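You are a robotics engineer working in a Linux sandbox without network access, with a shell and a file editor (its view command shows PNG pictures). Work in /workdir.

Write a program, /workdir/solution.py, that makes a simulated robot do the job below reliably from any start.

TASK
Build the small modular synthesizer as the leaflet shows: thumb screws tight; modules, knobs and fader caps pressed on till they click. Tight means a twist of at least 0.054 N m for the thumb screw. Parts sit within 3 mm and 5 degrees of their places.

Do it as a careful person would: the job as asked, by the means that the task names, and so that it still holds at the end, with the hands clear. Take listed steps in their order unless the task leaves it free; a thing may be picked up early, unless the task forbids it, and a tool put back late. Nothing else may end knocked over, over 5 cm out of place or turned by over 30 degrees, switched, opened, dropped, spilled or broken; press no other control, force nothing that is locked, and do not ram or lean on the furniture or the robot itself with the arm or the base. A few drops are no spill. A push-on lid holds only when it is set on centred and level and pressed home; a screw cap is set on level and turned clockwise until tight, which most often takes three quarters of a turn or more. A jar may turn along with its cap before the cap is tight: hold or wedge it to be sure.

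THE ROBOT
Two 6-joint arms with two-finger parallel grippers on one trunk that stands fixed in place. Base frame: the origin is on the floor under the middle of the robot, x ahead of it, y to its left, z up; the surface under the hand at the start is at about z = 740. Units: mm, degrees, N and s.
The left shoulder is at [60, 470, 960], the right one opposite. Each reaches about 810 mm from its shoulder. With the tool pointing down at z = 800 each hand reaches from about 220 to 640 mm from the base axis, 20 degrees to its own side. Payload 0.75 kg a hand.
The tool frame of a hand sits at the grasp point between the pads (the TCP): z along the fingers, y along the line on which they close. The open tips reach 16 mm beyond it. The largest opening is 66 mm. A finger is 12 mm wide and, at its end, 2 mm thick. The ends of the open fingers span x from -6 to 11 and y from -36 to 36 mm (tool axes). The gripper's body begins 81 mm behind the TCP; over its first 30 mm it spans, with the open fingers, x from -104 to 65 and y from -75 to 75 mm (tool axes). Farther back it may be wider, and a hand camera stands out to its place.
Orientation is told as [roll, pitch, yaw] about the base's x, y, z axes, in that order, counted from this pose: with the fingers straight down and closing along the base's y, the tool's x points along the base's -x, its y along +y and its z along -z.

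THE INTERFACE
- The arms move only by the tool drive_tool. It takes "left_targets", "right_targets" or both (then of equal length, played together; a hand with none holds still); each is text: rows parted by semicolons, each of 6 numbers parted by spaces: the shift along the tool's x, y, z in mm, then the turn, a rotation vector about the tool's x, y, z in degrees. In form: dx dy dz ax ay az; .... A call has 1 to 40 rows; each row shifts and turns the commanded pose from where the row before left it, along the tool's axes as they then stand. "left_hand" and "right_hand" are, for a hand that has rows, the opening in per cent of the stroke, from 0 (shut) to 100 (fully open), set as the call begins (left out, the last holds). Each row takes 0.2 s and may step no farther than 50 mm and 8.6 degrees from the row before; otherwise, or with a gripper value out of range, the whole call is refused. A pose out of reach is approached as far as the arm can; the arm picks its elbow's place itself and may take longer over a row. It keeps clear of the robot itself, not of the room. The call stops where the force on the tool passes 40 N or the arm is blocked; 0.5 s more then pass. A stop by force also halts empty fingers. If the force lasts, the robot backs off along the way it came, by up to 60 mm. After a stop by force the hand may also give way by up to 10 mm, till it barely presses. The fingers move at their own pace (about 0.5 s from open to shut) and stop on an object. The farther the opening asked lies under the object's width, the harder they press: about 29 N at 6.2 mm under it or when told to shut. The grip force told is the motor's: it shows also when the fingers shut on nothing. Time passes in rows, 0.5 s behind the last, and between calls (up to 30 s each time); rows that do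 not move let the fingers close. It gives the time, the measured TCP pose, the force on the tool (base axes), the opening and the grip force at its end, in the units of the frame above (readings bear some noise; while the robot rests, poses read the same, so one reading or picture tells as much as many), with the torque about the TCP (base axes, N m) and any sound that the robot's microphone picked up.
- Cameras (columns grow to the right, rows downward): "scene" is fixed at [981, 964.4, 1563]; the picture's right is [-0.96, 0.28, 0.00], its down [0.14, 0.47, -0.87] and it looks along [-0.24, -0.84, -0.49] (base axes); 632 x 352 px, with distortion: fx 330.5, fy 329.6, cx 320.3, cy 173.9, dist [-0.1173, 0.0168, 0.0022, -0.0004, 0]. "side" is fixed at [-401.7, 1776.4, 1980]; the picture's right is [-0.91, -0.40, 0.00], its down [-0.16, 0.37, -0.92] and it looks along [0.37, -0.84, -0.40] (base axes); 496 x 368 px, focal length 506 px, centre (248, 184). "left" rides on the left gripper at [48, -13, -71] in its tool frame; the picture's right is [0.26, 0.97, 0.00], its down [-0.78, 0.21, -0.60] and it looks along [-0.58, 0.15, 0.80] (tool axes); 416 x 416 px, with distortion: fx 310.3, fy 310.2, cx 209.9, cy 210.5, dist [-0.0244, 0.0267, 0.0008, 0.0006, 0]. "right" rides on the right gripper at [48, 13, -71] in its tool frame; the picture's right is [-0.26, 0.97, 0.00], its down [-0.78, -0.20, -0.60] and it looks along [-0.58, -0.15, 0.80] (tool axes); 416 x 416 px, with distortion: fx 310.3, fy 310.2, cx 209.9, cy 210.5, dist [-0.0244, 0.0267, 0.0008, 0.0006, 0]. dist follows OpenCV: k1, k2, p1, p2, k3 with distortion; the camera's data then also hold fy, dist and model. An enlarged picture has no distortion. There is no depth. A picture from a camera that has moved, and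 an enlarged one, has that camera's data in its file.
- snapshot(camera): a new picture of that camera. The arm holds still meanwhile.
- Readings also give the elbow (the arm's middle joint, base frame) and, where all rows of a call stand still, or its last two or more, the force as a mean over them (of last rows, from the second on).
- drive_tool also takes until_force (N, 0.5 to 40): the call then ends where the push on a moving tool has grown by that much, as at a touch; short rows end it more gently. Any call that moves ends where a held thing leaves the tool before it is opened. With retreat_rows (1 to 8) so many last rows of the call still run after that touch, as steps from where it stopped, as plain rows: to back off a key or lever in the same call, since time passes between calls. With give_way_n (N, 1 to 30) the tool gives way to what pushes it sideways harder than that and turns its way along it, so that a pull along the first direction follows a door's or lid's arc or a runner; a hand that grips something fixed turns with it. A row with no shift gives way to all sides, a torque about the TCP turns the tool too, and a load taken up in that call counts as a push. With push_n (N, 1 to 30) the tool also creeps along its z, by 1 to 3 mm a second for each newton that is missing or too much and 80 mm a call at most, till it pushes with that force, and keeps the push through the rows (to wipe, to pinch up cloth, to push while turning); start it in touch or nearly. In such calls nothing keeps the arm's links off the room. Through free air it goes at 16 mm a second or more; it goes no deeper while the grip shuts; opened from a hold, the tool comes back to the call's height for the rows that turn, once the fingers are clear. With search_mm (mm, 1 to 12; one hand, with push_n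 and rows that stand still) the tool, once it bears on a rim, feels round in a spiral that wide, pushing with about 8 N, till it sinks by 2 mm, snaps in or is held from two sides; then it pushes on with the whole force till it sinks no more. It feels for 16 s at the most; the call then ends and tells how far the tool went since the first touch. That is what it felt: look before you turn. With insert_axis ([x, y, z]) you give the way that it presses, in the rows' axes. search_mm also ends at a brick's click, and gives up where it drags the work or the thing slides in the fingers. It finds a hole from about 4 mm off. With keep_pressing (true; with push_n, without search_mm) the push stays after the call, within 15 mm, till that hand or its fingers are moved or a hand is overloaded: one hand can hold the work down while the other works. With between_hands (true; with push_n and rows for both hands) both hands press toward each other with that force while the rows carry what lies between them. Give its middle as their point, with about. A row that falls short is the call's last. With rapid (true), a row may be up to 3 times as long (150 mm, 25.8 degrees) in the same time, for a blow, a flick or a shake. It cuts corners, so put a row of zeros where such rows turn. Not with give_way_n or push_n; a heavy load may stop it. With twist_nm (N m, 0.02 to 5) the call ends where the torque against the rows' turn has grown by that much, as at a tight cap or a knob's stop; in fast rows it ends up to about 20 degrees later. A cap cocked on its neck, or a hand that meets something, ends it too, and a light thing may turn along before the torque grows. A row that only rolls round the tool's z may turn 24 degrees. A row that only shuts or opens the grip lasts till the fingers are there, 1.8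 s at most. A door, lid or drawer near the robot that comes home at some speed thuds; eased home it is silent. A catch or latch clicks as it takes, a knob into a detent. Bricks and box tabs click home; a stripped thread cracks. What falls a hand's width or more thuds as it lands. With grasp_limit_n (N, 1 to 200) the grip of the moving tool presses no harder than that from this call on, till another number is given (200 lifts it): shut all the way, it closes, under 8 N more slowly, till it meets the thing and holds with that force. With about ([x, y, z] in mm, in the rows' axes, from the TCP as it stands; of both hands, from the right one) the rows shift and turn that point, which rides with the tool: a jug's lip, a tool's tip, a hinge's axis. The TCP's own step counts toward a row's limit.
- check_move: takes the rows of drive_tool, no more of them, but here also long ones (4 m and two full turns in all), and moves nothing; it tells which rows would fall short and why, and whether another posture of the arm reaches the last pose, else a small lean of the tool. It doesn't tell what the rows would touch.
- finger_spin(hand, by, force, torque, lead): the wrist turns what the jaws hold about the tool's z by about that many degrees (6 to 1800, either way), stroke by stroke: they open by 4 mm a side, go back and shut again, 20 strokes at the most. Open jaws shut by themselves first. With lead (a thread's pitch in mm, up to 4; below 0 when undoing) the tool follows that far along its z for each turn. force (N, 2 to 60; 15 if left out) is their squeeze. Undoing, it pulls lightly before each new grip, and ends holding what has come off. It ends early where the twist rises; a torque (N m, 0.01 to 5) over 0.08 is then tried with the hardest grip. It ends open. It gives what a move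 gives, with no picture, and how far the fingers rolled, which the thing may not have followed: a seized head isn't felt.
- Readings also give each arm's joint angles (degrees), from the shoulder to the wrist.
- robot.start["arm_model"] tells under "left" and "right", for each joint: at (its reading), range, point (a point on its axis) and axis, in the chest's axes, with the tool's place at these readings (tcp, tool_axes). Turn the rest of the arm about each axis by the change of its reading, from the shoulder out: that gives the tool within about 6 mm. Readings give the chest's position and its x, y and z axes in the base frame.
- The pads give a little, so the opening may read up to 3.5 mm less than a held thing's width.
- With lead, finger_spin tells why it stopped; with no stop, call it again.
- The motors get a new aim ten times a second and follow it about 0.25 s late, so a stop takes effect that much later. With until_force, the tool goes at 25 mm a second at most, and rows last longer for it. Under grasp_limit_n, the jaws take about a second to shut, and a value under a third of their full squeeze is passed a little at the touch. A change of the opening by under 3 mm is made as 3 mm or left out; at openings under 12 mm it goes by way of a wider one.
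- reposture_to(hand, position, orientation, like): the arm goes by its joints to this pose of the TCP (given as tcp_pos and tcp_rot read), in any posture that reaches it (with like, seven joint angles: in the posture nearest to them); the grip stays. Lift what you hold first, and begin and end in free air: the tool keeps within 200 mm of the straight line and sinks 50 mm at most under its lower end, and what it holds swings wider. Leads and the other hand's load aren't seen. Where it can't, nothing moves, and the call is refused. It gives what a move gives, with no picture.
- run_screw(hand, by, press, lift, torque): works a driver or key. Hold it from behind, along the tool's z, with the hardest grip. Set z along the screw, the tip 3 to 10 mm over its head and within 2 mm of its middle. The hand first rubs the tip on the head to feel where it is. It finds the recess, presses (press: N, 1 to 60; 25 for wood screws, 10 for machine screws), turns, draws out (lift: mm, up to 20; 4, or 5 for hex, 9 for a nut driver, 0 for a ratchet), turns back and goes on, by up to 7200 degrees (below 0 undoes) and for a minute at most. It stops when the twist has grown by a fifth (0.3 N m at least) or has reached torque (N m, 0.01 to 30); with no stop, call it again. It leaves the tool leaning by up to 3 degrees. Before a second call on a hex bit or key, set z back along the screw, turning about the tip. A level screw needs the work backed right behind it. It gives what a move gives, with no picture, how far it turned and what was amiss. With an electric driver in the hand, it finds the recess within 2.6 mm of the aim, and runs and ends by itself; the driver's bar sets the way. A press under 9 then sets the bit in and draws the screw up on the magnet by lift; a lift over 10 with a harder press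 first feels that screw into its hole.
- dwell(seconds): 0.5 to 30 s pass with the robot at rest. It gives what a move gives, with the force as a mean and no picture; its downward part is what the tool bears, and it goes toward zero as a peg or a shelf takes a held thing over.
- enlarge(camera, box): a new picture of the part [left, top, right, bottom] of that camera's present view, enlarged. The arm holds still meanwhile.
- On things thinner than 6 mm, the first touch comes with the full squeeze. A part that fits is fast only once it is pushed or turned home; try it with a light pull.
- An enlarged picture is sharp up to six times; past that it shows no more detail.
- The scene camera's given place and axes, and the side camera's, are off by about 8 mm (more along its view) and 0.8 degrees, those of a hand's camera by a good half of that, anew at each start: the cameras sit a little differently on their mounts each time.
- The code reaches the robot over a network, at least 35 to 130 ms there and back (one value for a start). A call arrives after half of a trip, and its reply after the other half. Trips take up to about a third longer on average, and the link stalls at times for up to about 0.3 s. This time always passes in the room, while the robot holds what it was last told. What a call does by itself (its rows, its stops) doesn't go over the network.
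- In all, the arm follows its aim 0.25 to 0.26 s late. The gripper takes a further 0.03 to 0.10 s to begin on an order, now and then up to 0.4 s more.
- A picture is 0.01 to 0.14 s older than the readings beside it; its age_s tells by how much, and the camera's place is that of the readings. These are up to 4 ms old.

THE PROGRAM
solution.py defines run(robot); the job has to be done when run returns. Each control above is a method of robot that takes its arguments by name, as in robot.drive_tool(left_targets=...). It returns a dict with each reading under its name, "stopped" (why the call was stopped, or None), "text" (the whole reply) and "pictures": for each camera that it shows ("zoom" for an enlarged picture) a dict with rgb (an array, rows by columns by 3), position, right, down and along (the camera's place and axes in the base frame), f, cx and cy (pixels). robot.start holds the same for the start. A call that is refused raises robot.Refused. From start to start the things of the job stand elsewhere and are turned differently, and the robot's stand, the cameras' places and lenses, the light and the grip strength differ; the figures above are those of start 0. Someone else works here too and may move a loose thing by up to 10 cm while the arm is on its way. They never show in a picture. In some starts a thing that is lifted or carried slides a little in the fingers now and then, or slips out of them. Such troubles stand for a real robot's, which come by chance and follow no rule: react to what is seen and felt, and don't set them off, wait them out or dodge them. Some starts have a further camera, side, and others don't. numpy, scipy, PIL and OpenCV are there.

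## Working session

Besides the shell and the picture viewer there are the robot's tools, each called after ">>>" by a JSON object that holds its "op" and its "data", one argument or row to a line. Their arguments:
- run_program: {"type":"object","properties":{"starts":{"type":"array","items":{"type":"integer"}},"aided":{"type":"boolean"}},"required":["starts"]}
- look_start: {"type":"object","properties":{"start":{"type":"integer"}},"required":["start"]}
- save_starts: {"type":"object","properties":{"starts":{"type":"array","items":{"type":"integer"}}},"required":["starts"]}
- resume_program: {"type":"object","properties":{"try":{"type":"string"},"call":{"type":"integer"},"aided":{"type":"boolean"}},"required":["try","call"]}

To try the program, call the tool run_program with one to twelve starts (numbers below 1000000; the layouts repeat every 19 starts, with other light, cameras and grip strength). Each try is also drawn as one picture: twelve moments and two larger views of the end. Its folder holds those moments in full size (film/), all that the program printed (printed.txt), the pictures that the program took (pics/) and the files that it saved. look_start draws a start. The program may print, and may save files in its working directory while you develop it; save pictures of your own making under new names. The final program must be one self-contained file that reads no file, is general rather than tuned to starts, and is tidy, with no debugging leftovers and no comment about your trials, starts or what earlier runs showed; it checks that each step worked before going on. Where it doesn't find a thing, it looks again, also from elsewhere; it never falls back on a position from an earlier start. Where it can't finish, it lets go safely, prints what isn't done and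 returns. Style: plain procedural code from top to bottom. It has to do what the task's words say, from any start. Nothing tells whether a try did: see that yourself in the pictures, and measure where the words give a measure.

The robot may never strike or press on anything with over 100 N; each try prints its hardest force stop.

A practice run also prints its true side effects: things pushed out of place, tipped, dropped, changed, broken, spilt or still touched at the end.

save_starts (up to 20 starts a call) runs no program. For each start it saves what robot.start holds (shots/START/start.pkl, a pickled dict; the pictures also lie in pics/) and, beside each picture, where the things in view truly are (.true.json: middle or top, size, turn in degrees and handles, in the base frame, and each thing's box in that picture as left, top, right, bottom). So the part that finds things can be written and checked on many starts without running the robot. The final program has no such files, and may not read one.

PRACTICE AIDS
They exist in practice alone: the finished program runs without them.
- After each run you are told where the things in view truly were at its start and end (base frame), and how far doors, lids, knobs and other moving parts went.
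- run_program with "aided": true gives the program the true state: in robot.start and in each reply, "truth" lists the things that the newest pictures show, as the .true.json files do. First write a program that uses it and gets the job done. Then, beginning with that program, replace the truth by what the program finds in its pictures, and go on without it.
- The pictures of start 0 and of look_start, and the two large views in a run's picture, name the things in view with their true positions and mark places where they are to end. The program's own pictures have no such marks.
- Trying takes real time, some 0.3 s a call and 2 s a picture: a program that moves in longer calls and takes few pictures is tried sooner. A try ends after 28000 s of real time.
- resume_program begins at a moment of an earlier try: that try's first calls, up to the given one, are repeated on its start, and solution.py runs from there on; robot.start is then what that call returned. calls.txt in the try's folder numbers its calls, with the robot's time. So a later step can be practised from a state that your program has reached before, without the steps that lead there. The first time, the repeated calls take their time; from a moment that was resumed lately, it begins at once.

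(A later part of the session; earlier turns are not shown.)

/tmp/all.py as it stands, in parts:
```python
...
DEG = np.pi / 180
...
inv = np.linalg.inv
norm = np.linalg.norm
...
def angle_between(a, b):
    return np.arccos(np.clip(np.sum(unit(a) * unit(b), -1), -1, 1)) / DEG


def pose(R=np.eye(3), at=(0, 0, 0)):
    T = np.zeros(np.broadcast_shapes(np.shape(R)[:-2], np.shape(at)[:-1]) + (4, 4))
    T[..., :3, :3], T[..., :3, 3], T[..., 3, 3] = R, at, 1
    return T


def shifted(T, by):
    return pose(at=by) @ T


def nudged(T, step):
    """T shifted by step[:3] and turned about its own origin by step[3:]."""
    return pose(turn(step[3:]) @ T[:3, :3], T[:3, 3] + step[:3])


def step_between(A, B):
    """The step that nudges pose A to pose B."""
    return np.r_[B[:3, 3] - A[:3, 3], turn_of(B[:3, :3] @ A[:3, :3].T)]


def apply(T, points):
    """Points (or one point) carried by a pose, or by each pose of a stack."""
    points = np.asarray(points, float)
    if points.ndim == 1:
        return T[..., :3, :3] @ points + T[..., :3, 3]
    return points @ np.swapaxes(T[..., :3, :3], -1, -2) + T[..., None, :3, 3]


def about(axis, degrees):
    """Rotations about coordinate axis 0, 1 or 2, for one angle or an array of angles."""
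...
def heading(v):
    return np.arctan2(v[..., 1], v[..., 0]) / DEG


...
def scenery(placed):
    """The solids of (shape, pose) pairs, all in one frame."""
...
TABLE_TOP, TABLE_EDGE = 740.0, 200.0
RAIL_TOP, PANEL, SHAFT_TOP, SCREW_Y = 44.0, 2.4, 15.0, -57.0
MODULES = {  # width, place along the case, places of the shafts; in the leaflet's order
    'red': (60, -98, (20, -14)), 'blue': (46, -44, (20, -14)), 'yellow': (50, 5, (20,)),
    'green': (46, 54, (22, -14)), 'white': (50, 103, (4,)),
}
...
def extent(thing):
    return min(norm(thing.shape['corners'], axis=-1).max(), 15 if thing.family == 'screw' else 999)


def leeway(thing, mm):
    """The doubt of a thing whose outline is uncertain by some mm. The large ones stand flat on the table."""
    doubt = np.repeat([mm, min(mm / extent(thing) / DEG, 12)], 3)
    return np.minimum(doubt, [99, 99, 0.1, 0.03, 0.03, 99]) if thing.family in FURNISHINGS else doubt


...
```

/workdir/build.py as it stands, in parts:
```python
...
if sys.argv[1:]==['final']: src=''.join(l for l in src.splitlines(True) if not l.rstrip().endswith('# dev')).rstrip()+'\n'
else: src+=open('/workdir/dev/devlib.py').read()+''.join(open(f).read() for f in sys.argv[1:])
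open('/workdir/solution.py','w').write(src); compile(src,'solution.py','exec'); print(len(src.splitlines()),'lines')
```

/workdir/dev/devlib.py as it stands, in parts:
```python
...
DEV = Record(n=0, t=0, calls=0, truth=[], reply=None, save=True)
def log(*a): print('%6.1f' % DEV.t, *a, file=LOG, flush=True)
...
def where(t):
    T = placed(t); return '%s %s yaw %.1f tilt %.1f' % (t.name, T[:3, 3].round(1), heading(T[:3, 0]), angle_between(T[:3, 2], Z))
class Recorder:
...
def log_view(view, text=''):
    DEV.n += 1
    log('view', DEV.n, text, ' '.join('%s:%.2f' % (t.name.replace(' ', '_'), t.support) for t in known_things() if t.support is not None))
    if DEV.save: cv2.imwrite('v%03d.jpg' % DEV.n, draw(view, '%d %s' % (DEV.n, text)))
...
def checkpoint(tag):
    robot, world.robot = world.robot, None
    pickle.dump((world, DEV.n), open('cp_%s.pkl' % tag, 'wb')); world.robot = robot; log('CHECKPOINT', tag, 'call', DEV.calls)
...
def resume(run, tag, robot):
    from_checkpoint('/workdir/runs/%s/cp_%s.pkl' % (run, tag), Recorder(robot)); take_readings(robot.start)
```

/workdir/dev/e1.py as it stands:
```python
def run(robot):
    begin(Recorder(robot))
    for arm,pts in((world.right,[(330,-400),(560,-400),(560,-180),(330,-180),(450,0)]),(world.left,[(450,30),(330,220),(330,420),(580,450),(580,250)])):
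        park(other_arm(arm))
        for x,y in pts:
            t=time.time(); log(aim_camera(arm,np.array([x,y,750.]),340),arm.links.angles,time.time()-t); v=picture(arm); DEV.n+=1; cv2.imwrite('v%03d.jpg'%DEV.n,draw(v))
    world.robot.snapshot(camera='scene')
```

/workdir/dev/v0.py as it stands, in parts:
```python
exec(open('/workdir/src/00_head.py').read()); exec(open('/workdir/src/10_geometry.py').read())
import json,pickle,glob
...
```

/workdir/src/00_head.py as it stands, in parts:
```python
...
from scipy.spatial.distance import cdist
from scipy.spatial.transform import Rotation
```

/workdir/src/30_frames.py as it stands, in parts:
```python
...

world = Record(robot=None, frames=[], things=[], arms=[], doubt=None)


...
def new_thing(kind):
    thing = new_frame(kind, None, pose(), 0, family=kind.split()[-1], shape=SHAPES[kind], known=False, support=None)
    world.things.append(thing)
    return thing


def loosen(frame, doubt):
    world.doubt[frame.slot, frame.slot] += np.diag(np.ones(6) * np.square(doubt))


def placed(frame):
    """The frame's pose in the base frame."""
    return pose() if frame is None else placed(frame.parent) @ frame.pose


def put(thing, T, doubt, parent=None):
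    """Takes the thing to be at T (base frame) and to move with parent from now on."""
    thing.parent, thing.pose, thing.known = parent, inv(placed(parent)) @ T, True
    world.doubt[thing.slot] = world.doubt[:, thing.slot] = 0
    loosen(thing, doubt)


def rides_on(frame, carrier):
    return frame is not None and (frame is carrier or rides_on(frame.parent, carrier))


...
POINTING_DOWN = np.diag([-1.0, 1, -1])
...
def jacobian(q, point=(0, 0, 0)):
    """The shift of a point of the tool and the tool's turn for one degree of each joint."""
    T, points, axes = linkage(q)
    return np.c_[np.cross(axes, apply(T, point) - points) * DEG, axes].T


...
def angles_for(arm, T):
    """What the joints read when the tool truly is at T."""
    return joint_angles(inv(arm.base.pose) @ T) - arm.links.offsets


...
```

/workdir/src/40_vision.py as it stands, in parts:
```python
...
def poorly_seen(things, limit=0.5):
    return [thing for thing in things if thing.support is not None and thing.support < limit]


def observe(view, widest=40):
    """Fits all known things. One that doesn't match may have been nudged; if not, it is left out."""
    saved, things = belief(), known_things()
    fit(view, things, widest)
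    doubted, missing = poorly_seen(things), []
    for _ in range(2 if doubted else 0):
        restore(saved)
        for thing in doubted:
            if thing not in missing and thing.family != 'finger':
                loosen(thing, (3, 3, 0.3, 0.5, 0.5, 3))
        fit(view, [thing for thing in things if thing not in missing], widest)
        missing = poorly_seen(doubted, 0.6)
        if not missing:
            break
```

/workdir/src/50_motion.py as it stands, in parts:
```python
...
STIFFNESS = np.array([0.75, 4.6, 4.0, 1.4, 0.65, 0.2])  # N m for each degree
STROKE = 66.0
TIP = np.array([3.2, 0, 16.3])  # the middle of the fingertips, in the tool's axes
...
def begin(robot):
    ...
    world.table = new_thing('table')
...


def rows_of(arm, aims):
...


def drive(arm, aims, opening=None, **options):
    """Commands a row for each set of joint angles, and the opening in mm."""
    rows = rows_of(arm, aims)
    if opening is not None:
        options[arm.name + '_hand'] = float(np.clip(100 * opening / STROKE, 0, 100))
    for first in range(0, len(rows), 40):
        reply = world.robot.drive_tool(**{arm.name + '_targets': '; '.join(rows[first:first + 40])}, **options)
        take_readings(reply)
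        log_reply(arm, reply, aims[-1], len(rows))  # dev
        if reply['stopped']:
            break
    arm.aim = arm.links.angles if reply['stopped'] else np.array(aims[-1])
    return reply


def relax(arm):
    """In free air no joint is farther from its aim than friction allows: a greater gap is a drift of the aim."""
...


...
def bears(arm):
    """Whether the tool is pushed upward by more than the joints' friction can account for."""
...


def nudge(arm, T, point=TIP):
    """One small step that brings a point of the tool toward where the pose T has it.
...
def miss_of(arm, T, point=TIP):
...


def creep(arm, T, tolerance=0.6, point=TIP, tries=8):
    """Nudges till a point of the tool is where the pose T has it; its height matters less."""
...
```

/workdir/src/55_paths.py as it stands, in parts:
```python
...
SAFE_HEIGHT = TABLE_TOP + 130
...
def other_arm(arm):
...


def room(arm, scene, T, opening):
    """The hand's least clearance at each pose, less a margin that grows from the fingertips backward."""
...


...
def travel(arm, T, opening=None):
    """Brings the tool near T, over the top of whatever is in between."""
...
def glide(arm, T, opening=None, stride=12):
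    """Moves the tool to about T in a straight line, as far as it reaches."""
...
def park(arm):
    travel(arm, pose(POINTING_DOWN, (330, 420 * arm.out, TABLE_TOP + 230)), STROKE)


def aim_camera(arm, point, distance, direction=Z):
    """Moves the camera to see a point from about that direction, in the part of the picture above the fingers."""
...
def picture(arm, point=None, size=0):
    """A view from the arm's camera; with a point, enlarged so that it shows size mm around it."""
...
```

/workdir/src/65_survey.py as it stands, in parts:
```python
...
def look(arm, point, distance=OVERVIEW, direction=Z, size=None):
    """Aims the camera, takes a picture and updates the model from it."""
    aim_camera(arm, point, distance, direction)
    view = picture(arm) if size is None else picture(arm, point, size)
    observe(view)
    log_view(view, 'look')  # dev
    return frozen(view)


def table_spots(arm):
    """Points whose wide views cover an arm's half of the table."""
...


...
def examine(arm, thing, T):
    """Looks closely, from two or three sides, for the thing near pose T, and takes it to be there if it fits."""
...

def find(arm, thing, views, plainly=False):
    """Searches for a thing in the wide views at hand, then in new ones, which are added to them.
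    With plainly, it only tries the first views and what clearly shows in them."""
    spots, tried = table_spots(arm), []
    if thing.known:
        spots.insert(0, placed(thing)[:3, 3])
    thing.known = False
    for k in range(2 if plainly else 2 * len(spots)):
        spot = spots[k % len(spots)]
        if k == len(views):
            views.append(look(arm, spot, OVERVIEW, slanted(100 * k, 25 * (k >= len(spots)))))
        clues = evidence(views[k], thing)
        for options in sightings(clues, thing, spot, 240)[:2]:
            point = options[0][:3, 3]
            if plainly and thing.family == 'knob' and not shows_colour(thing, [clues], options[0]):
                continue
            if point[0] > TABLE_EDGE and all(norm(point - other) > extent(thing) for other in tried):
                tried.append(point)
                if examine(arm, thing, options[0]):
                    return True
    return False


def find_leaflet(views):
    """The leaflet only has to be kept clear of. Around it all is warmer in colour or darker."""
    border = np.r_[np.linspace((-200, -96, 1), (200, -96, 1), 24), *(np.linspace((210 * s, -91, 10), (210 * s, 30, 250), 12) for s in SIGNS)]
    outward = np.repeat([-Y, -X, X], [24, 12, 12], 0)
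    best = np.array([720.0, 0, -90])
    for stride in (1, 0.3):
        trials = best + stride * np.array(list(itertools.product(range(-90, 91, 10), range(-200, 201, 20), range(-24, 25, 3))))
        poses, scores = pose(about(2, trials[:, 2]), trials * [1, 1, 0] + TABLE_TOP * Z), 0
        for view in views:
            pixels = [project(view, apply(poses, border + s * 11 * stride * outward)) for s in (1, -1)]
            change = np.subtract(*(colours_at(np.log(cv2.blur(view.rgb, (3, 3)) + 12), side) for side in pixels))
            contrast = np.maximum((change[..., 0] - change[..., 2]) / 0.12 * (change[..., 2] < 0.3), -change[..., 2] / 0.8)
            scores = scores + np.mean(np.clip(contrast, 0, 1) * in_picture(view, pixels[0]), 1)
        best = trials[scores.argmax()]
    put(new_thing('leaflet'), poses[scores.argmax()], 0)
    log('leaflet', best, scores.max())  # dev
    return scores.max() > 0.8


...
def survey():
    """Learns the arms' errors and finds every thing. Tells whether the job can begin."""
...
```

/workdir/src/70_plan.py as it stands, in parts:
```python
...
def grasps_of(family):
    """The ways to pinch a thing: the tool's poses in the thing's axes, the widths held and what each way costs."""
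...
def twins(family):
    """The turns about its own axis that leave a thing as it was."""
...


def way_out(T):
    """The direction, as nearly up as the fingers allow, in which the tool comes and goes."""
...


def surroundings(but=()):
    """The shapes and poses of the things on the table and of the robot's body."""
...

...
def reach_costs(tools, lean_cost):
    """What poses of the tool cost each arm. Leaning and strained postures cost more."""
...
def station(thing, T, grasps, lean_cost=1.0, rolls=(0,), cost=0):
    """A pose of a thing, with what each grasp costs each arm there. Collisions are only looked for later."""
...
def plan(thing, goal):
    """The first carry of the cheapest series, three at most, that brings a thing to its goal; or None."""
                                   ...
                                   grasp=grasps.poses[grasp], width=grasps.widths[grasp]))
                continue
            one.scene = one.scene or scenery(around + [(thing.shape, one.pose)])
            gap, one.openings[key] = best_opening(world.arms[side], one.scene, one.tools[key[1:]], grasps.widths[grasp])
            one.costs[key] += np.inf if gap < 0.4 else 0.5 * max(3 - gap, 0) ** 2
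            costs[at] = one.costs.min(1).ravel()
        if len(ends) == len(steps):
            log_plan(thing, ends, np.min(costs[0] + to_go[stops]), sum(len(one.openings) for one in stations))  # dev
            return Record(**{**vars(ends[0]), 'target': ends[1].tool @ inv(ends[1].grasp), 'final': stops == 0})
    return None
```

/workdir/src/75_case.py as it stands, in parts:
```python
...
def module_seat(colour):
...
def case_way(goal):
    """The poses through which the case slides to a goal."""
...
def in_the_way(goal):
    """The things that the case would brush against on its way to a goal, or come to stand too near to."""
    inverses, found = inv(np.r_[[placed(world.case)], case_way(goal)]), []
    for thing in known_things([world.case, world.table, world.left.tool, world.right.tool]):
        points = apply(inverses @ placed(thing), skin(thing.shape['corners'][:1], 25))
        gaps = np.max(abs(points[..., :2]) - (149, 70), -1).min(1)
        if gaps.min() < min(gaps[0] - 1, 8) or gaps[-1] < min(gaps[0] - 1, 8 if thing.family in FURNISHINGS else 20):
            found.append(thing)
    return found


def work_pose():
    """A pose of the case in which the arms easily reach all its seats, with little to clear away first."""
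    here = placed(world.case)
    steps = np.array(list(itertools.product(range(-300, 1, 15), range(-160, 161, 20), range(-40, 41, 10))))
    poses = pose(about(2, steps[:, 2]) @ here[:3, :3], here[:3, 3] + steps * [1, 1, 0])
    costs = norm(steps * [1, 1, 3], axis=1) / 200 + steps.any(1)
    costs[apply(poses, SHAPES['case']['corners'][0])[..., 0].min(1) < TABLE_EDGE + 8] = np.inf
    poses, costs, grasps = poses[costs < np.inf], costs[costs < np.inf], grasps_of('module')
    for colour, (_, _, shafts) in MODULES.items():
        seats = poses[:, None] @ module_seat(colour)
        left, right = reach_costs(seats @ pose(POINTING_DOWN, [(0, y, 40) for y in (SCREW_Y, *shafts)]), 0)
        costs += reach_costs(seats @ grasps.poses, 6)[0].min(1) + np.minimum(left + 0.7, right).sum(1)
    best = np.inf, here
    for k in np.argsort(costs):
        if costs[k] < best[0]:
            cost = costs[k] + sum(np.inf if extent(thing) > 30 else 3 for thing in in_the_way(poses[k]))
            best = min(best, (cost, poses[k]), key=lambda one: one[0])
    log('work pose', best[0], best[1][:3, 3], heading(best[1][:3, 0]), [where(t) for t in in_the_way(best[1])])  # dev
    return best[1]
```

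View /workdir/v/a.png

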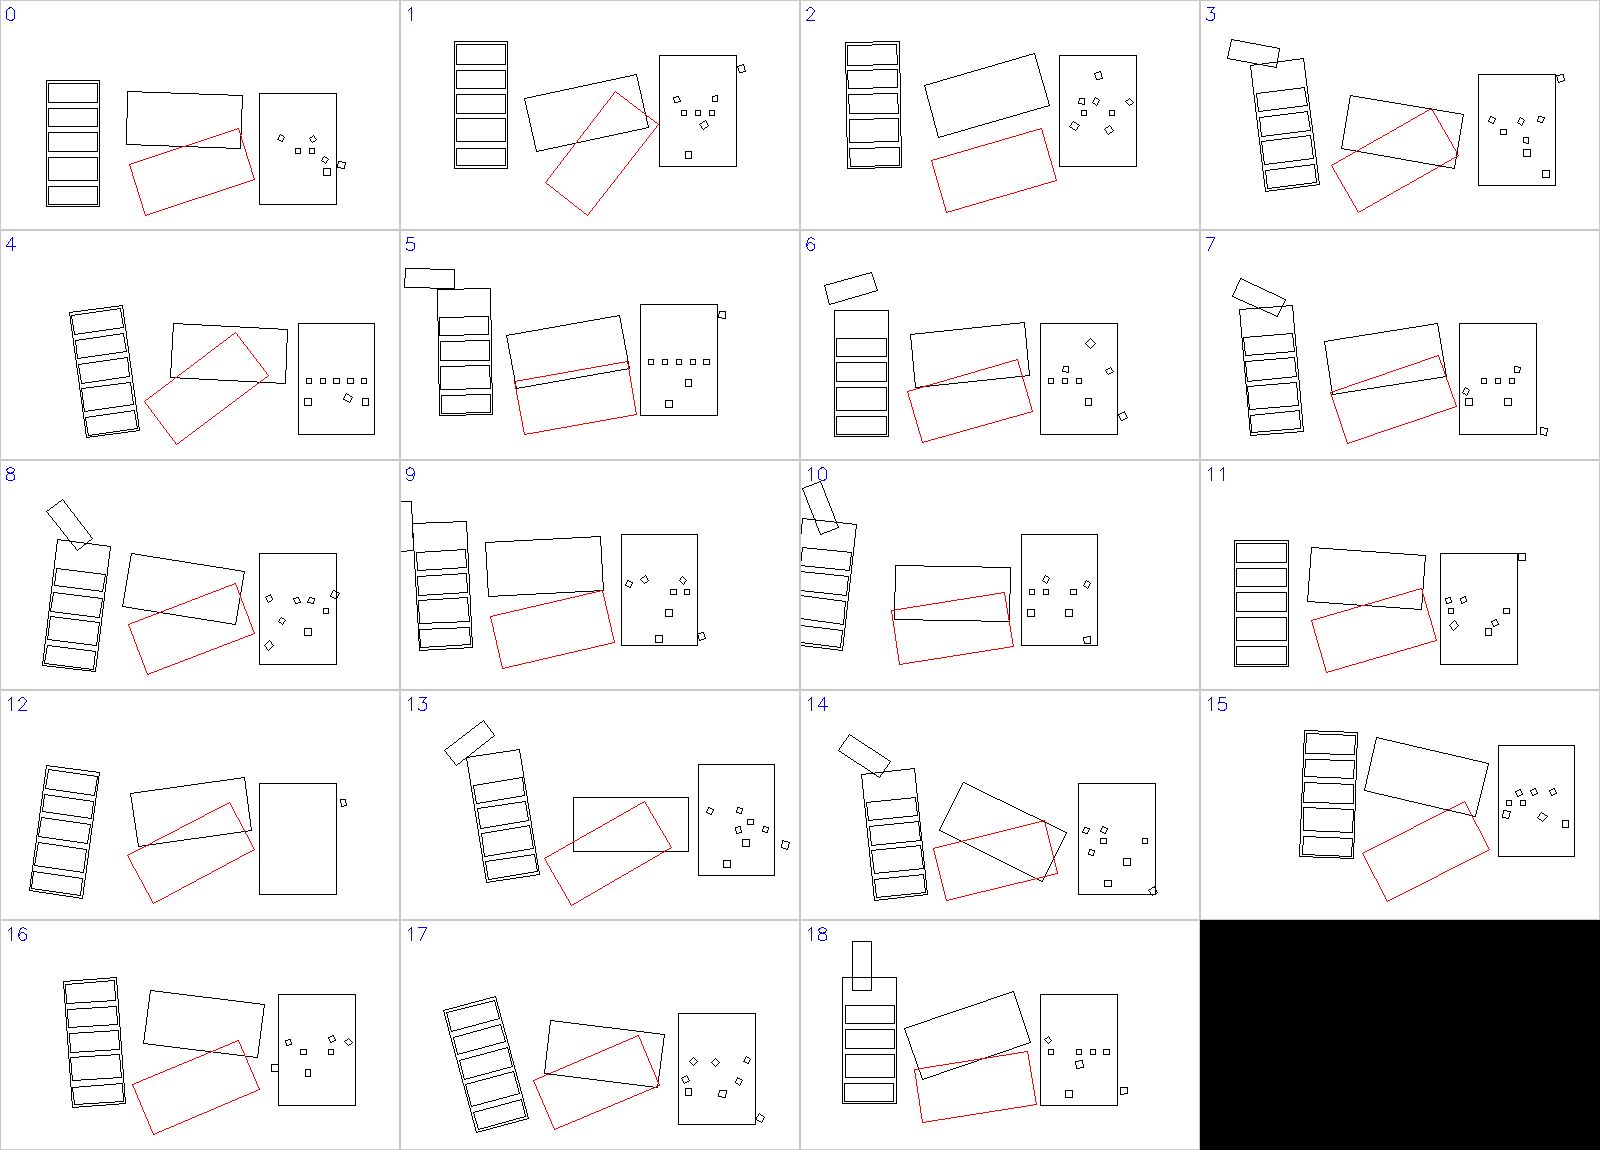

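```bash
cd /workdir; python3 - <<'E'
def sub(p,a,b):
    s=open(p).read(); assert a in s,(p,a); open(p,'w').write(s.replace(a,b))
sub('src/75_case.py',"[:1], 25))","[:1], 8 if thing.family != 'leaflet' else 20))")
sub('src/75_case.py',"[1, 1, 3]","[1, 1, 6]")
sub('src/75_case.py',"grasps.poses, 6)","grasps.poses, 9)")
sub('src/30_frames.py',"known=False, support=None)","known=False, support=None, fitted=False)")
sub('src/30_frames.py',"doubt=None)\n","doubt=None, clicked=False)\n")
sub('src/40_vision.py',"""        for thing in doubted:
            if thing not in missing and thing.family != 'finger':
                loosen(thing, (3, 3, 0.3, 0.5, 0.5, 3))
""","""        for thing in things:
            if thing.family != 'finger' and not thing.fitted and any(rides_on(one, thing) and one not in missing for one in doubted):
                loosen(thing, (2, 0.3, 2, 1, 6, 1) if thing.parent else np.minimum(leeway(thing, 3), (3, 3, 0.3, 0.5, 0.5, 3)))
""")
sub('src/50_motion.py','''def drive(arm, aims, opening=None, **options):
    """Commands a row for each set of joint angles, and the opening in mm."""''','''def drive(arm, aims, opening=None, **options):
    """Commands a row for each set of joint angles, and the opening in mm. A stop that wasn't asked for is a mishap."""''')
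sub('src/50_motion.py',"""        if reply['stopped']:
            break
    arm.aim = arm.links.angles if reply['stopped'] else np.array(aims[-1])
    return reply
""","""        world.clicked |= any(sound in str(reply.get('heard')) for sound in ('snap', 'click'))
        if reply['stopped']:
            break
    arm.aim = arm.links.angles if reply['stopped'] else np.array(aims[-1])
    if arm.holds and arm.width < 2:
        raise Mishap(f'the {arm.holds.name} slipped out of the fingers')
    if reply['stopped'] and 'twist_nm' not in options:
        raise Mishap(reply['stopped'])
    return reply
""")
sub('src/00_head.py',"import Rotation\n","import Rotation\n\n\nclass Mishap(Exception):\n    \"\"\"A step didn't work. It may be tried again once the hands are free.\"\"\"\n\n")
sub('src/55_paths.py',"""    travel(arm, pose(POINTING_DOWN, (330, 420 * arm.out, TABLE_TOP + 230)), STROKE)
""","""    T = pose(POINTING_DOWN, (330, 450 * arm.out, TABLE_TOP + 230))
    if norm(miss_of(arm, T)) > 25:
        travel(arm, T, STROKE)
""")
sub('src/65_survey.py',"""    aim_camera(arm, point, distance, direction)
    view = picture(arm) if""","""    park(other_arm(arm))
    aim_camera(arm, point, distance, direction)
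    view = picture(arm) if""")
sub('src/65_survey.py',"""def find(arm, thing, views, plainly=False):""","""def find(arm, thing, views, plainly=False, first=()):""")
sub('src/65_survey.py',"""    spots, tried = table_spots(arm), []
    if thing.known:
        spots.insert(0, placed(thing)[:3, 3])
    thing.known = False
""","""    spots, tried = [*first, *table_spots(arm)], []
""")
sub('src/65_survey.py',"""def find_leaflet""",'''def nearest_arm(point):
    return min(world.arms, key=lambda arm: norm(arm.shoulder[:3, 3] - point))


def find_again(thing):
    """Looks for a thing where it was last, then around there, then on all of the table."""
    T = placed(thing)
    arm = nearest_arm(T[:3, 3])
    last = [T[:3, 3]] if T[0, 3] > TABLE_EDGE else []
    return (last and examine(arm, thing, T)) or find(arm, thing, [], first=last) or find(other_arm(arm), thing, [])


def find_leaflet''')
E
cat > src/80_hands.py <<'E'
# ---------------------------------------------------------------- handling a thing

MOUTHS = {'cheek': 18, 'module': 12, 'screw': 10, 'knob': 12.5, 'cap': 12.5}  # how far over its seat a part first meets it
SEARCH = [np.zeros(3)] * 3 + [reach * about(2, 140 * k)[:, 0] for k, reach in enumerate(np.linspace(1.2, 2.6, 8))]
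PINCH_PLAY = np.array([0.7, 0.3, 0.7, 2, 3, 2])  # how a thing may shift between the fingers


def watch(arm, thing):
    """Updates the model from a picture taken where the arm is. Tells whether the thing may be where it is thought to be."""
    view = picture(arm, placed(thing)[:3, 3], 90) if extent(thing) < 30 else picture(arm)
    observe(view)
    log_watch(arm, thing, view)  # dev
    return not poorly_seen([thing], 0.38)


def set_grip(arm, opening):
    drive(arm, [arm.aim] * 2, opening)


def close_in(arm, T, distances, way=Z):
    for distance in distances:
        nudge(arm, shifted(T, distance * way))
        if bears(arm):
            return
    creep(arm, T, 1.2, tries=3)


def rise(arm, height):
    glide(arm, shifted(placed(arm.tool), height * Z))


def pick_up(thing, carry):
    """Grasps and lifts a thing as planned. Gives False, with nothing touched, if the plan has to be made anew."""
    arm, way = carry.arm, way_out(carry.tool)
    thing.pose = before = min(thing.pose @ twins(thing.family), key=lambda T: norm(step_between(T @ carry.grasp, carry.tool)[3:]))
    park(other_arm(arm))
    travel(arm, shifted(carry.tool, 45 * way), carry.opening)
    loosen(thing, leeway(thing, 1) * [1, 1, 0.3, 0.3, 0.3, 1])
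    thing.known = watch(arm, thing)
    moved = step_between(before, placed(thing)) * (1 if extent(thing) > 30 else [1, 1, 1, 0, 0, 1])
    if not thing.known or norm(moved * [1, 1, 1, 0.5, 0.5, 0.5]) > 6:
        return False
    close_in(arm, nudged(before, moved) @ inv(before) @ carry.tool, (30, 19, 9, 0), way)
    set_grip(arm, 0)
    log('GRIP', thing.name, arm.width, carry.width, miss_of(arm, nudged(before, moved) @ inv(before) @ carry.tool))  # dev
    if not -4 < arm.width - carry.width < 2.5:
        thing.known = False
        raise Mishap(f'the grasp of the {thing.name} failed')
    pinch = inv(placed(arm.tool)) @ placed(thing) @ carry.grasp @ pose(at=TIP)
    squared = nudged(pinch, np.r_[-Y * pinch[1, 3], np.cross(pinch[:3, 1], Y) / DEG])
    put(thing, placed(arm.tool) @ squared @ inv(carry.grasp @ pose(at=TIP)), PINCH_PLAY, arm.tool)
    arm.holds, arm.taken_from = thing, placed(thing)
    watch(arm, thing)
    rise(arm, 40)
    return True


def check_hold(arm, play=1.0):
    loosen(arm.holds, play * PINCH_PLAY)
    if not watch(arm, arm.holds):
        log('HOLD DOUBTED')  # dev
        return False
    return True


def ease(arm):
    """Takes the pressure off whatever the tool bears on."""
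    if bears(arm):
        drive(arm, np.linspace(arm.aim, arm.links.angles, 3)[1:])
    relax(arm)


def let_go(arm, opening):
    """Releases the held thing, backs off and looks whether it stays put."""
    ease(arm)
    thing, arm.holds = arm.holds, None
    put(thing, placed(thing), leeway(thing, 1.5))
    set_grip(arm, opening)
    rise(arm, 45)


def lay_down(arm, T, opening):
    """Lowers the held thing to a pose till it bears on what is under it, and leaves it there."""
    thing = arm.holds
    travel(arm, shifted(T @ inv(thing.pose), 25 * Z))
    check_hold(arm)
    for height in (12, *np.arange(4, -12, -2.5)):
        nudge(arm, shifted(T @ inv(thing.pose), height * Z))
        if bears(arm):
            break
    log('LAID', step_between(T, placed(thing)))  # dev
    let_go(arm, opening)
    thing.known = watch(arm, thing)


def tool_for(arm, parent, seat, offset):
    """The tool's pose that has the held thing at an offset from its seat on a parent."""
    return placed(parent) @ shifted(seat, offset) @ inv(arm.holds.pose)


def off_seat(thing, parent, seat):
    return step_between(seat, inv(placed(parent)) @ placed(thing))


def peck(arm, parent, seat, offset):
    """Lowers the held thing toward its seat till it bears on something. Tells whether it went in."""
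    thing, mouth = arm.holds, MOUTHS[arm.holds.family]
    point = apply(thing.pose, -10 * Z)
    creep(arm, tool_for(arm, parent, seat, offset + (mouth + 3) * Z), 0.7, point, 5)
    height = off_seat(thing, parent, seat)[2]
    while not bears(arm) and height > -8:
        height = min(height, off_seat(thing, parent, seat)[2] + 1) - (2 if height > mouth - 4 else 3.5)
        nudge(arm, tool_for(arm, parent, seat, offset + height * Z), point)
        log('      rel', off_seat(thing, parent, seat))  # dev
    log('PECK', thing.name, offset, off_seat(thing, parent, seat), arm.force.round())  # dev
    return off_seat(thing, parent, seat)[2] < mouth - 3.5


def insert(arm, parent, seat):
    """Brings the held thing over its seat and pecks at that, farther and farther around, till it is in.
    A cheek comes down clear of the case's end wall first."""
    family = arm.holds.family
    mouth, outward = MOUTHS[family] * Z, 4 * np.sign(seat[0, 3]) * X * (family == 'cheek')
    travel(arm, tool_for(arm, parent, seat, mouth + 32 * Z + outward))
    loosen(parent.parent or parent, leeway(parent.parent or parent, 1))
    check_hold(arm)
    for height in (22, 13, 7) if family == 'cheek' else (12,):
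        nudge(arm, tool_for(arm, parent, seat, mouth + height * Z + outward))
    for offset in SEARCH:
        loosen(parent.parent or parent, leeway(parent.parent or parent, 0.5))
        check_hold(arm, 0.6)
        if peck(arm, parent, seat, offset):
            return
        nudge(arm, tool_for(arm, parent, seat, mouth + 8 * Z + outward / 4))
    raise Mishap(f"the {arm.holds.name} doesn't go in")


def push(arm, most, point=TIP):
    """Pushes straight down with a point of the tool, harder and harder, till a click or that many newtons."""
    for _ in range(14):
        if world.clicked or arm.force[2] > most:
            break
        effect = jacobian(arm.links.angles + arm.links.offsets, point)
        drive(arm, [arm.aim - 3.5 * effect[2] / (1000 * DEG * STIFFNESS)] * 3)


def press(point, most):
    """Presses on a point with the shut fingertips of the arm that reaches it best."""
    R = about(2, np.arange(0, 360, 15))[:, None] @ about(0, np.arange(-30, 31, 10)) @ POINTING_DOWN
    tools = pose(R.reshape(-1, 3, 3), point) @ pose(at=-TIP)
    costs = reach_costs(tools, 12) + [np.nan_to_num(norm(angles_for(arm, tools) - arm.links.angles, axis=1)) / 200 for arm in world.arms]
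    costs += np.maximum(3 - room(world.left, scenery(surroundings()), shifted(tools, 4 * Z), 0), 0)
    side, k = np.unravel_index(costs.argmin(), costs.shape)
    if costs[side, k] == np.inf:
        raise Mishap('no arm reaches the place to press')
    arm, T = world.arms[side], tools[k]
    park(other_arm(arm))
    travel(arm, shifted(T, 35 * Z), 0)
    close_in(arm, T, (18, 8, 3, *range(0, -10, -2)))
    push(arm, most)
    log('PRESSED', world.clicked, arm.name, miss_of(arm, T), arm.force)  # dev
    ease(arm)
    rise(arm, 40)


def roll(arm, angle, step=23.5, **options):
    """Turns the wrist alone."""
    return drive(arm, np.linspace(arm.aim, [*arm.aim[:5], angle], int(abs(angle - arm.aim[5]) / step) + 2)[1:], **options)


def tighten(screw, module):
    """Turns a screw in, nearly a turn to a stroke. Once the twist rises, two slow strokes have to meet 0.07 N m."""
    head, axis = (0, SCREW_Y, 6.5), TIP * Z
    R = about(2, np.arange(0, 360, 10)) @ POINTING_DOWN
    tools = pose(R, apply(placed(module), head) + axis)
    costs = reach_costs(tools, 0) + [np.nan_to_num(abs(angles_for(arm, tools)[:, 5] + 140)) / 100 + norm(miss_of(arm, tools[0])) / 1500
                                     for arm in world.arms]
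    side, k = np.unravel_index(costs.argmin(), costs.shape)
    if costs[side, k] == np.inf:
        raise Mishap('no arm reaches the screw')
    arm, stops = world.arms[side], 0
    park(other_arm(arm))
    travel(arm, shifted(tools[k], 35 * Z), 26)
    close_in(arm, tools[k], (18, 8))
    for _ in range(16):
        roll(arm, -160)
        loosen(world.case, leeway(world.case, 1.5))
        put(screw, placed(screw), (0.3, 0.3, 1, 0.5, 0.5, 0), module)
        watch(arm, screw)
        level = about(2, heading(-placed(arm.tool)[:3, 0])) @ POINTING_DOWN
        creep(arm, pose(level, apply(placed(module), head) + axis), 0.8, axis, 4)
        set_grip(arm, 0)
        if arm.width < 9:
            raise Mishap('the screw is not between the fingers')
        reply = roll(arm, -110, 4, twist_nm=0.07) if stops else roll(arm, 160, twist_nm=0.05)
        stops = stops + 1 if 'torque' in (reply['stopped'] or '') else 0
        log('STROKE', arm.name, arm.links.angles[5].round(), stops, off_seat(screw, module, pose(at=head)))  # dev
        set_grip(arm, 24)
        if stops == 3:
            break
    put(screw, placed(screw), leeway(screw, 1))
    rise(arm, 40)
    return stops == 3


def drag_case(goal):
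    """Slides the case to a goal, with a hand on each cheek."""
    case, grasps, holds = world.case, grasps_of('cheek'), []
    cheeks = sorted((thing for thing in world.things if thing.family == 'cheek'), key=lambda thing: thing.pose[0, 3])
    for side, (arm, cheek) in enumerate(zip(world.arms, cheeks)):
        here, there = (station(cheek, T @ cheek.pose, grasps, 4) for T in (placed(case), goal))
        costs = here.costs[side] + there.costs[side] + 99 * (apply(grasps.poses, TIP)[:, 2] < 14)
        if costs.min() > 99:
            raise Mishap('the case is out of reach')
        hold = inv(placed(case)) @ shifted(here.tools[np.unravel_index(costs.argmin(), costs.shape)], 3 * Z)
        travel(arm, shifted(placed(case) @ hold, 45 * Z), 27)
        loosen(case, leeway(case, 1))
        if not watch(arm, cheek):
            case.known = False
            raise Mishap('the case has moved')
        close_in(arm, placed(case) @ hold, (22, 10, 0))
        set_grip(arm, 0)
        if arm.width < 12:
            raise Mishap('the grasp of the case failed')
        holds.append(inv(placed(case)) @ placed(arm.tool))
    for T in [*case_way(goal), goal]:
        left, right = (np.linspace(arm.aim, angles_for(arm, T @ hold) + 0.7 * (arm.aim - arm.links.angles), 6)[1:]
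                       for arm, hold in zip(world.arms, holds))
        rows, world.right.aim = rows_of(world.right, right), right[-1]
        put(case, T, leeway(case, 8))
        drive(world.left, left, right_targets='; '.join(rows))
        log('   drag', [miss_of(arm, T @ hold) for arm, hold in zip(world.arms, holds)], world.right.force)  # dev
    for arm in world.arms:
        drive(arm, [arm.links.angles])
        set_grip(arm, 27)
        rise(arm, 45)
    look(world.left, goal[:3, 3], 300)


E
cat > src/90_job.py <<'E'
# ---------------------------------------------------------------- the job

PRESS_POINTS = {'cheek': (0, 0, 23), 'module': (0, 34, 0), 'knob': (0, 0, 8), 'cap': (0, 0, 8)}


def named(kind):
    return [thing for thing in world.things if thing.name == kind]


def leaflet_steps():
    """Each part with what it goes on and its seat there, in the leaflet's order."""
    modules = {colour: named(colour + ' module')[0] for colour in MODULES}
    steps = [('cheek', world.case, pose(at=(141 * s, 0, 31))) for s in (1, -1)]
    steps += [(module.name, world.case, module_seat(colour)) for colour, module in modules.items()]
    steps += [('screw', module, pose(at=(0, SCREW_Y, 8.5))) for module in modules.values()]
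    for colour in sorted(MODULES, key=lambda colour: colour == 'green'):
        steps += [('cap' if colour == 'green' else colour + ' knob', modules[colour], pose(at=(0, y, 10))) for y in MODULES[colour][2]]
    return steps


def sits(thing, parent, seat, height):
    """Whether a thing is known to be on its seat, no higher than that over it."""
    shift = off_seat(thing, parent, seat)[:3]
    return thing.known and norm(shift[:2]) < 3 and shift[2] < height and angle_between(placed(thing)[:3, 2], Z) < 3 + 150 / extent(thing)


def free_hands():
    """After a mishap: puts back what is still held, opens the hands and lifts them clear."""
    for arm in world.arms:
        thing = arm.holds
        if thing and arm.width < 2:
            put(thing, placed(thing), 0)
            arm.holds, thing.known = None, False
        drive(arm, [arm.links.angles])
        if arm.holds:
            rise(arm, 35)
            lay_down(arm, arm.taken_from, arm.width + 9)
        elif placed(arm.tool)[2, 3] < SAFE_HEIGHT:
            set_grip(arm, arm.width + 9)
            rise(arm, 50)


def persist(step, *arguments, tries=6):
    """Carries out a step, and again after each mishap. Tells whether it worked."""
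    for attempt in range(tries + 1):
        try:
            if attempt:
                free_hands()
            if attempt < tries:
                step(*arguments)
                return True
        except (Mishap, world.robot.Refused) as trouble:
            print('Mishap:', trouble)
            log('MISHAP', trouble)  # dev
    return False


def next_carry(things, goal):
    """The handiest of some like things, and how to carry it toward a goal. Those that are lost are looked for first."""
    for thing in things:
        if not thing.known:
            find_again(thing)
    for thing in sorted((thing for thing in things if thing.known), key=lambda thing: norm(step_between(placed(thing), goal)[:3]) - 500 * placed(thing)[2, 2]):
        carry = plan(thing, goal)
        if carry:
            return thing, carry
    for thing in things:
        thing.known = False
    raise Mishap(f'no {things[0].name} can be found and grasped')


def fetch(things, parent, seat):
    """Gets one of some like things into a hand, grasped so that it can go on its seat; on the way it may be set down."""
    for _ in range(7):
        thing, carry = next_carry(things, placed(parent) @ seat)
        target = inv(placed(parent)) @ carry.target
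        if not pick_up(thing, carry):
            continue
        if carry.final:
            return thing, carry, target
        if thing.family == 'screw' and carry.target[2, 2] > 0.9:
            board = named('board')[0]
            insert(carry.arm, board, inv(placed(board)) @ carry.target)
            let_go(carry.arm, carry.release)
            thing.known = watch(carry.arm, thing)
        else:
            lay_down(carry.arm, carry.target, carry.release)
        things = [thing]
    raise Mishap(f"the {things[0].name} can't be turned the right way")


def install(kind, parent, seat):
    """Sets a loose thing of a kind on its seat and makes it fast."""
    if not world.case.known and not find_again(world.case):
        raise Mishap('the case is lost')
    things, world.clicked = [thing for thing in named(kind) if not thing.fitted], False
    mouth = MOUTHS[things[0].family]
    thing = next((thing for thing in things if sits(thing, parent, seat, mouth - 2)), None)
    if thing is None:
        thing, carry, target = fetch(things, parent, seat)
        insert(carry.arm, parent, target)
        if thing.family in ('knob', 'cap'):
            push(carry.arm, 16, thing.pose[:3, 3])
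        height = off_seat(thing, parent, target)[2] if thing.family == 'screw' else 0
        let_go(carry.arm, carry.release)
        put(thing, placed(parent) @ shifted(target, height * Z), leeway(thing, 1.5))
        loosen(world.case, leeway(world.case, 1))
        if not watch(carry.arm, thing):
            find_again(thing)
        log('LEFT', thing.name, off_seat(thing, parent, target), world.clicked)  # dev
        if not sits(thing, parent, seat, mouth - 2):
            raise Mishap(f"the {kind} isn't on its seat")
    if thing.family == 'screw':
        fast = tighten(thing, parent) and sits(thing, parent, seat, 3)
    elif thing.family == 'cheek':
        press(apply(placed(thing), PRESS_POINTS['cheek']), 12)
        fast = True
    else:
        for most in (28, 33):
            if not world.clicked:
                press(apply(placed(parent) @ seat, PRESS_POINTS[thing.family]), most)
        fast = world.clicked
    if not fast:
        thing.known = False
        raise Mishap(f"the {kind} isn't fast")
    put(thing, placed(parent) @ seat, 0, parent)
    thing.fitted = True


def move_case(goal):
    """Slides the case to a goal, after setting aside the parts that lie in its way."""
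    if not world.case.known and not find_again(world.case):
        raise Mishap('the case is lost')
    if norm(step_between(placed(world.case), goal)) > 20:
        drag_case(goal)


def run(robot):
    begin(robot)
    if not survey():
        print('Nothing is done: the case was not found.')
        return
    world.home = placed(world.case)
    checkpoint('survey')  # dev
    assemble()


def assemble(first=0, last=99):
    undone = []
    for number, (kind, parent, seat) in list(enumerate(leaflet_steps()))[first:last]:
        log('STEP', number, kind, parent.name)  # dev
        if number == 2:
            persist(move_case, work_pose(), tries=3)
        if not ((parent.fitted or parent is world.case) and persist(install, kind, parent, seat, tries=3)):
            undone.append(f'{kind} on the {parent.name}')
            log('FAILED', kind)  # dev
            if number < 2:
                return
        checkpoint('s%d' % (number + 1))  # dev
    if last == 99:
        persist(move_case, world.home, tries=3)
    for arm in world.arms:
        persist(park, arm)
    print('Not done: ' + ', '.join(undone) if undone else 'The synthesizer is built.')
E
python3 - <<'E'
def sub(p,a,b):
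    s=open(p).read(); assert a in s,(p,a); open(p,'w').write(s.replace(a,b))
sub('/workdir/src/70_plan.py',"'final': stops == 0}","'release': ends[1].opening, 'final': stops == 0}")
open('/workdir/dev/devlib.py','a').write('''def log_watch(arm, thing, view):
    log_view(view, 'watch'); H = inv(placed(arm.tool)) @ placed(thing); log('      ', where(thing), 'in tool', H[:3, 3] - TIP, H[:3, 2])
''')
E
cat > dev/full.py <<'E'
_run = run
def run(robot):
    import traceback
    try: _run(Recorder(robot))
    except Exception: log('CRASH', traceback.format_exc()); raise
E
cat > dev/res.py <<'E'
#!/usr/bin/env python3
"""res.py RUN TAG [last step | python code]: builds a solution that goes on from a checkpoint; prints the call number"""
import sys,re,os
run,tag=sys.argv[1:3]; arg=(sys.argv[3:] or ['99'])[0]
n=int(re.search(r'CHECKPOINT %s call (\d+)'%tag,open(f'/workdir/runs/{run}/log.txt').read()).group(1))
body='assemble(%d, %s)'%(0 if tag=='survey' else int(tag[1:]),arg) if arg.isdigit() else arg
open('/tmp/res_exp.py','w').write(f'''def run(robot):
    import traceback
    resume('{run}', '{tag}', robot); DEV.calls = {n}
    world.clicked = False; vars(world).setdefault('home', placed(world.case))
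    for t in world.things: vars(t).setdefault('fitted', False)
    try: {body}
    except Exception: log('CRASH', traceback.format_exc()); raise
''')
os.system('python3 /workdir/build.py /tmp/res_exp.py'); print('try',run,'call',n)
E
cat > dev/sub.py <<'E'
def sub(p,a,b):
    import glob
    p=glob.glob('/workdir/src/%s*'%p)[0] if '/' not in str(p) else p
    s=open(p).read(); assert s.count(a)==1,(p,s.count(a),a); open(p,'w').write(s.replace(a,b))
def redef(p,name,text):
    import glob,re
    p=glob.glob('/workdir/src/%s*'%p)[0]; s=open(p).read(); a=s.index('def %s('%name); b=s.find('\n\n\n',a)
    open(p,'w').write(s[:a]+text.strip('\n')+(s[b:] if b>0 else '\n'))
E
python3 dev/res.py 013_start19 survey 9
```

```text
1890 lines
try 013_start19 call 157
```

>>> {"op": "resume_program", "data": {
  "try": "013_start19",
  "call": 157,
  "aided": true
}}

```text
start 19: the program crashed; ended at 1288 s after 917 calls; force stops 1, the hardest at 44 N; side effects: skiff output is still touched; picture: runs/023_start19/film.png
truly, at the start (base frame, mm): small synthesizer case middle [456.0, 41.0, 762.0], turned -92.0 degrees; walnut cheek middle [438.0, -255.0, 772.0], turned 0.0 degrees; walnut cheek middle [498.0, -255.0, 772.0], turned 0.0 degrees; oscillator module middle [329.0, 330.0, 773.0], turned 0.0 degrees; filter module middle [462.0, 330.0, 773.0], turned 0.0 degrees; envelope module middle [526.0, 330.0, 773.0], turned 0.0 degrees; mixer module middle [260.0, 330.0, 773.0], turned 0.0 degrees; output module middle [398.0, 330.0, 773.0], turned 0.0 degrees; thumb screw middle [408.0, -211.0, 755.0], turned 62.0 degrees; thumb screw middle [352.0, -325.0, 755.0], turned 138.0 degrees; thumb screw middle [375.0, -255.0, 763.0], turned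 -90.0 degrees; thumb screw middle [375.0, -291.0, 763.0], turned -90.0 degrees; thumb screw middle [406.0, -294.0, 755.0], turned 37.0 degrees; red topped knob middle [265.0, -230.0, 757.0], turned -90.0 degrees; red topped knob middle [320.0, -280.0, 757.0], turned -90.0 degrees; blue topped knob middle [339.0, -368.0, 748.0], turned 80.0 degrees
truly, at the end (base frame, mm): small synthesizer case middle [334.0, 38.0, 762.0], turned -76.0 degrees; walnut cheek middle [368.0, -99.0, 771.0], turned 104.0 degrees; walnut cheek middle [300.0, 174.0, 771.0], turned -76.0 degrees; oscillator module middle [310.0, 132.0, 783.0], turned -76.0 degrees; filter module middle [323.0, 81.0, 784.0], turned -76.0 degrees; envelope module middle [335.0, 33.0, 783.0], turned -75.0 degrees; mixer module middle [347.0, -14.0, 783.0], turned -76.0 degrees; output module middle [397.0, 334.0, 814.0], turned 0.0 degrees; thumb screw middle [351.0, -325.0, 755.0], turned 137.0 degrees; thumb screw middle [374.0, -291.0, 763.0], turned -90.0 degrees; thumb screw middle [405.0, -294.0, 755.0], turned 37.0 degrees; red topped knob middle [264.0, -230.0, 757.0], turned -90.0 degrees; red topped knob middle [319.0, -280.0, 757.0], turned -90.0 degrees; blue topped knob middle [339.0, -368.0, 748.0], turned 80.0 degrees; yellow topped knob middle [319.0, -330.0, 757.0], turned -90.0 degrees; white topped knob middle [256.0, -169.0, 757.0], turned 148.0 degrees
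ges/numpy/linalg/_linalg.py:2431: RuntimeWarning: invalid value encountered in det
  r = _umath_linalg.det(a, signature=signature)
Traceback (most recent call last):
  File "solution.py", line 1889, in run
    try: assemble(0, 9)
         ~~~~~~~~^^^^^^
  File "solution.py", line 1781, in assemble
    if not ((parent.fitted or parent is world.case) and persist(install, kind, parent, seat, tries=3)):
                                                        ~~~~~~~^^^^^^^^^^^^^^^^^^^^^^^^^^^^^^^^^^^^^^
  File "solution.py", line 1677, in persist
    step(*arguments)
    ~~~~^^^^^^^^^^^^
  File "solution.py", line 1728, in install
    insert(carry.arm, parent, target)
    ~~~~~~^^^^^^^^^^^^^^^^^^^^^^^^^^^
  File "solution.py", line 1512, in insert
    travel(arm, tool_for(arm, parent, seat, mouth + 32 * Z + outward))
    ~~~~~~^^^^^^^^^^^^^^^^^^^^^^^^^^^^^^^^^^^^^^^^^^^^^^^^^^^^^^^^^^^^
  File "solution.py", line 869, in travel
    if way_is_clear(arm, scene, corners, max(arm.width, opening or 0)):
       ~~~~~~~~~~~~^^^^^^^^^^^^^^^^^^^^^^^^^^^^^^^^^^^^^^^^^^^^^^^^^^^
  File "solution.py", line 848, in way_is_clear
    path = tool_at(arm, np.array(spaced(corners, 20)))
                                 ~~~~~~^^^^^^^^^^^^^
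  File "solution.py", line 740, in spaced
    count = 12 * max(norm(steps[:, :3, 3], axis=1).max() / stride, norm(turn_of(steps), axis=1).max() / min(8.2, stride / 3))
                                                                        ~~~~~~~^^^^^^^
  File "solution.py", line 38, in turn_of
    return Rotation.from_matrix(R[..., :3, :3]).as_rotvec(degrees=True)
           ~~~~~~~~~~~~~~~~~~~~^^^^^^^^^^^^^^^^
  File "scipy/spatial/transform/_rotation.pyx", line 1159, in scipy.spatial.transform._rotation.Rotation.from_matrix
numpy.linalg.LinAlgError: SVD did not converge
```

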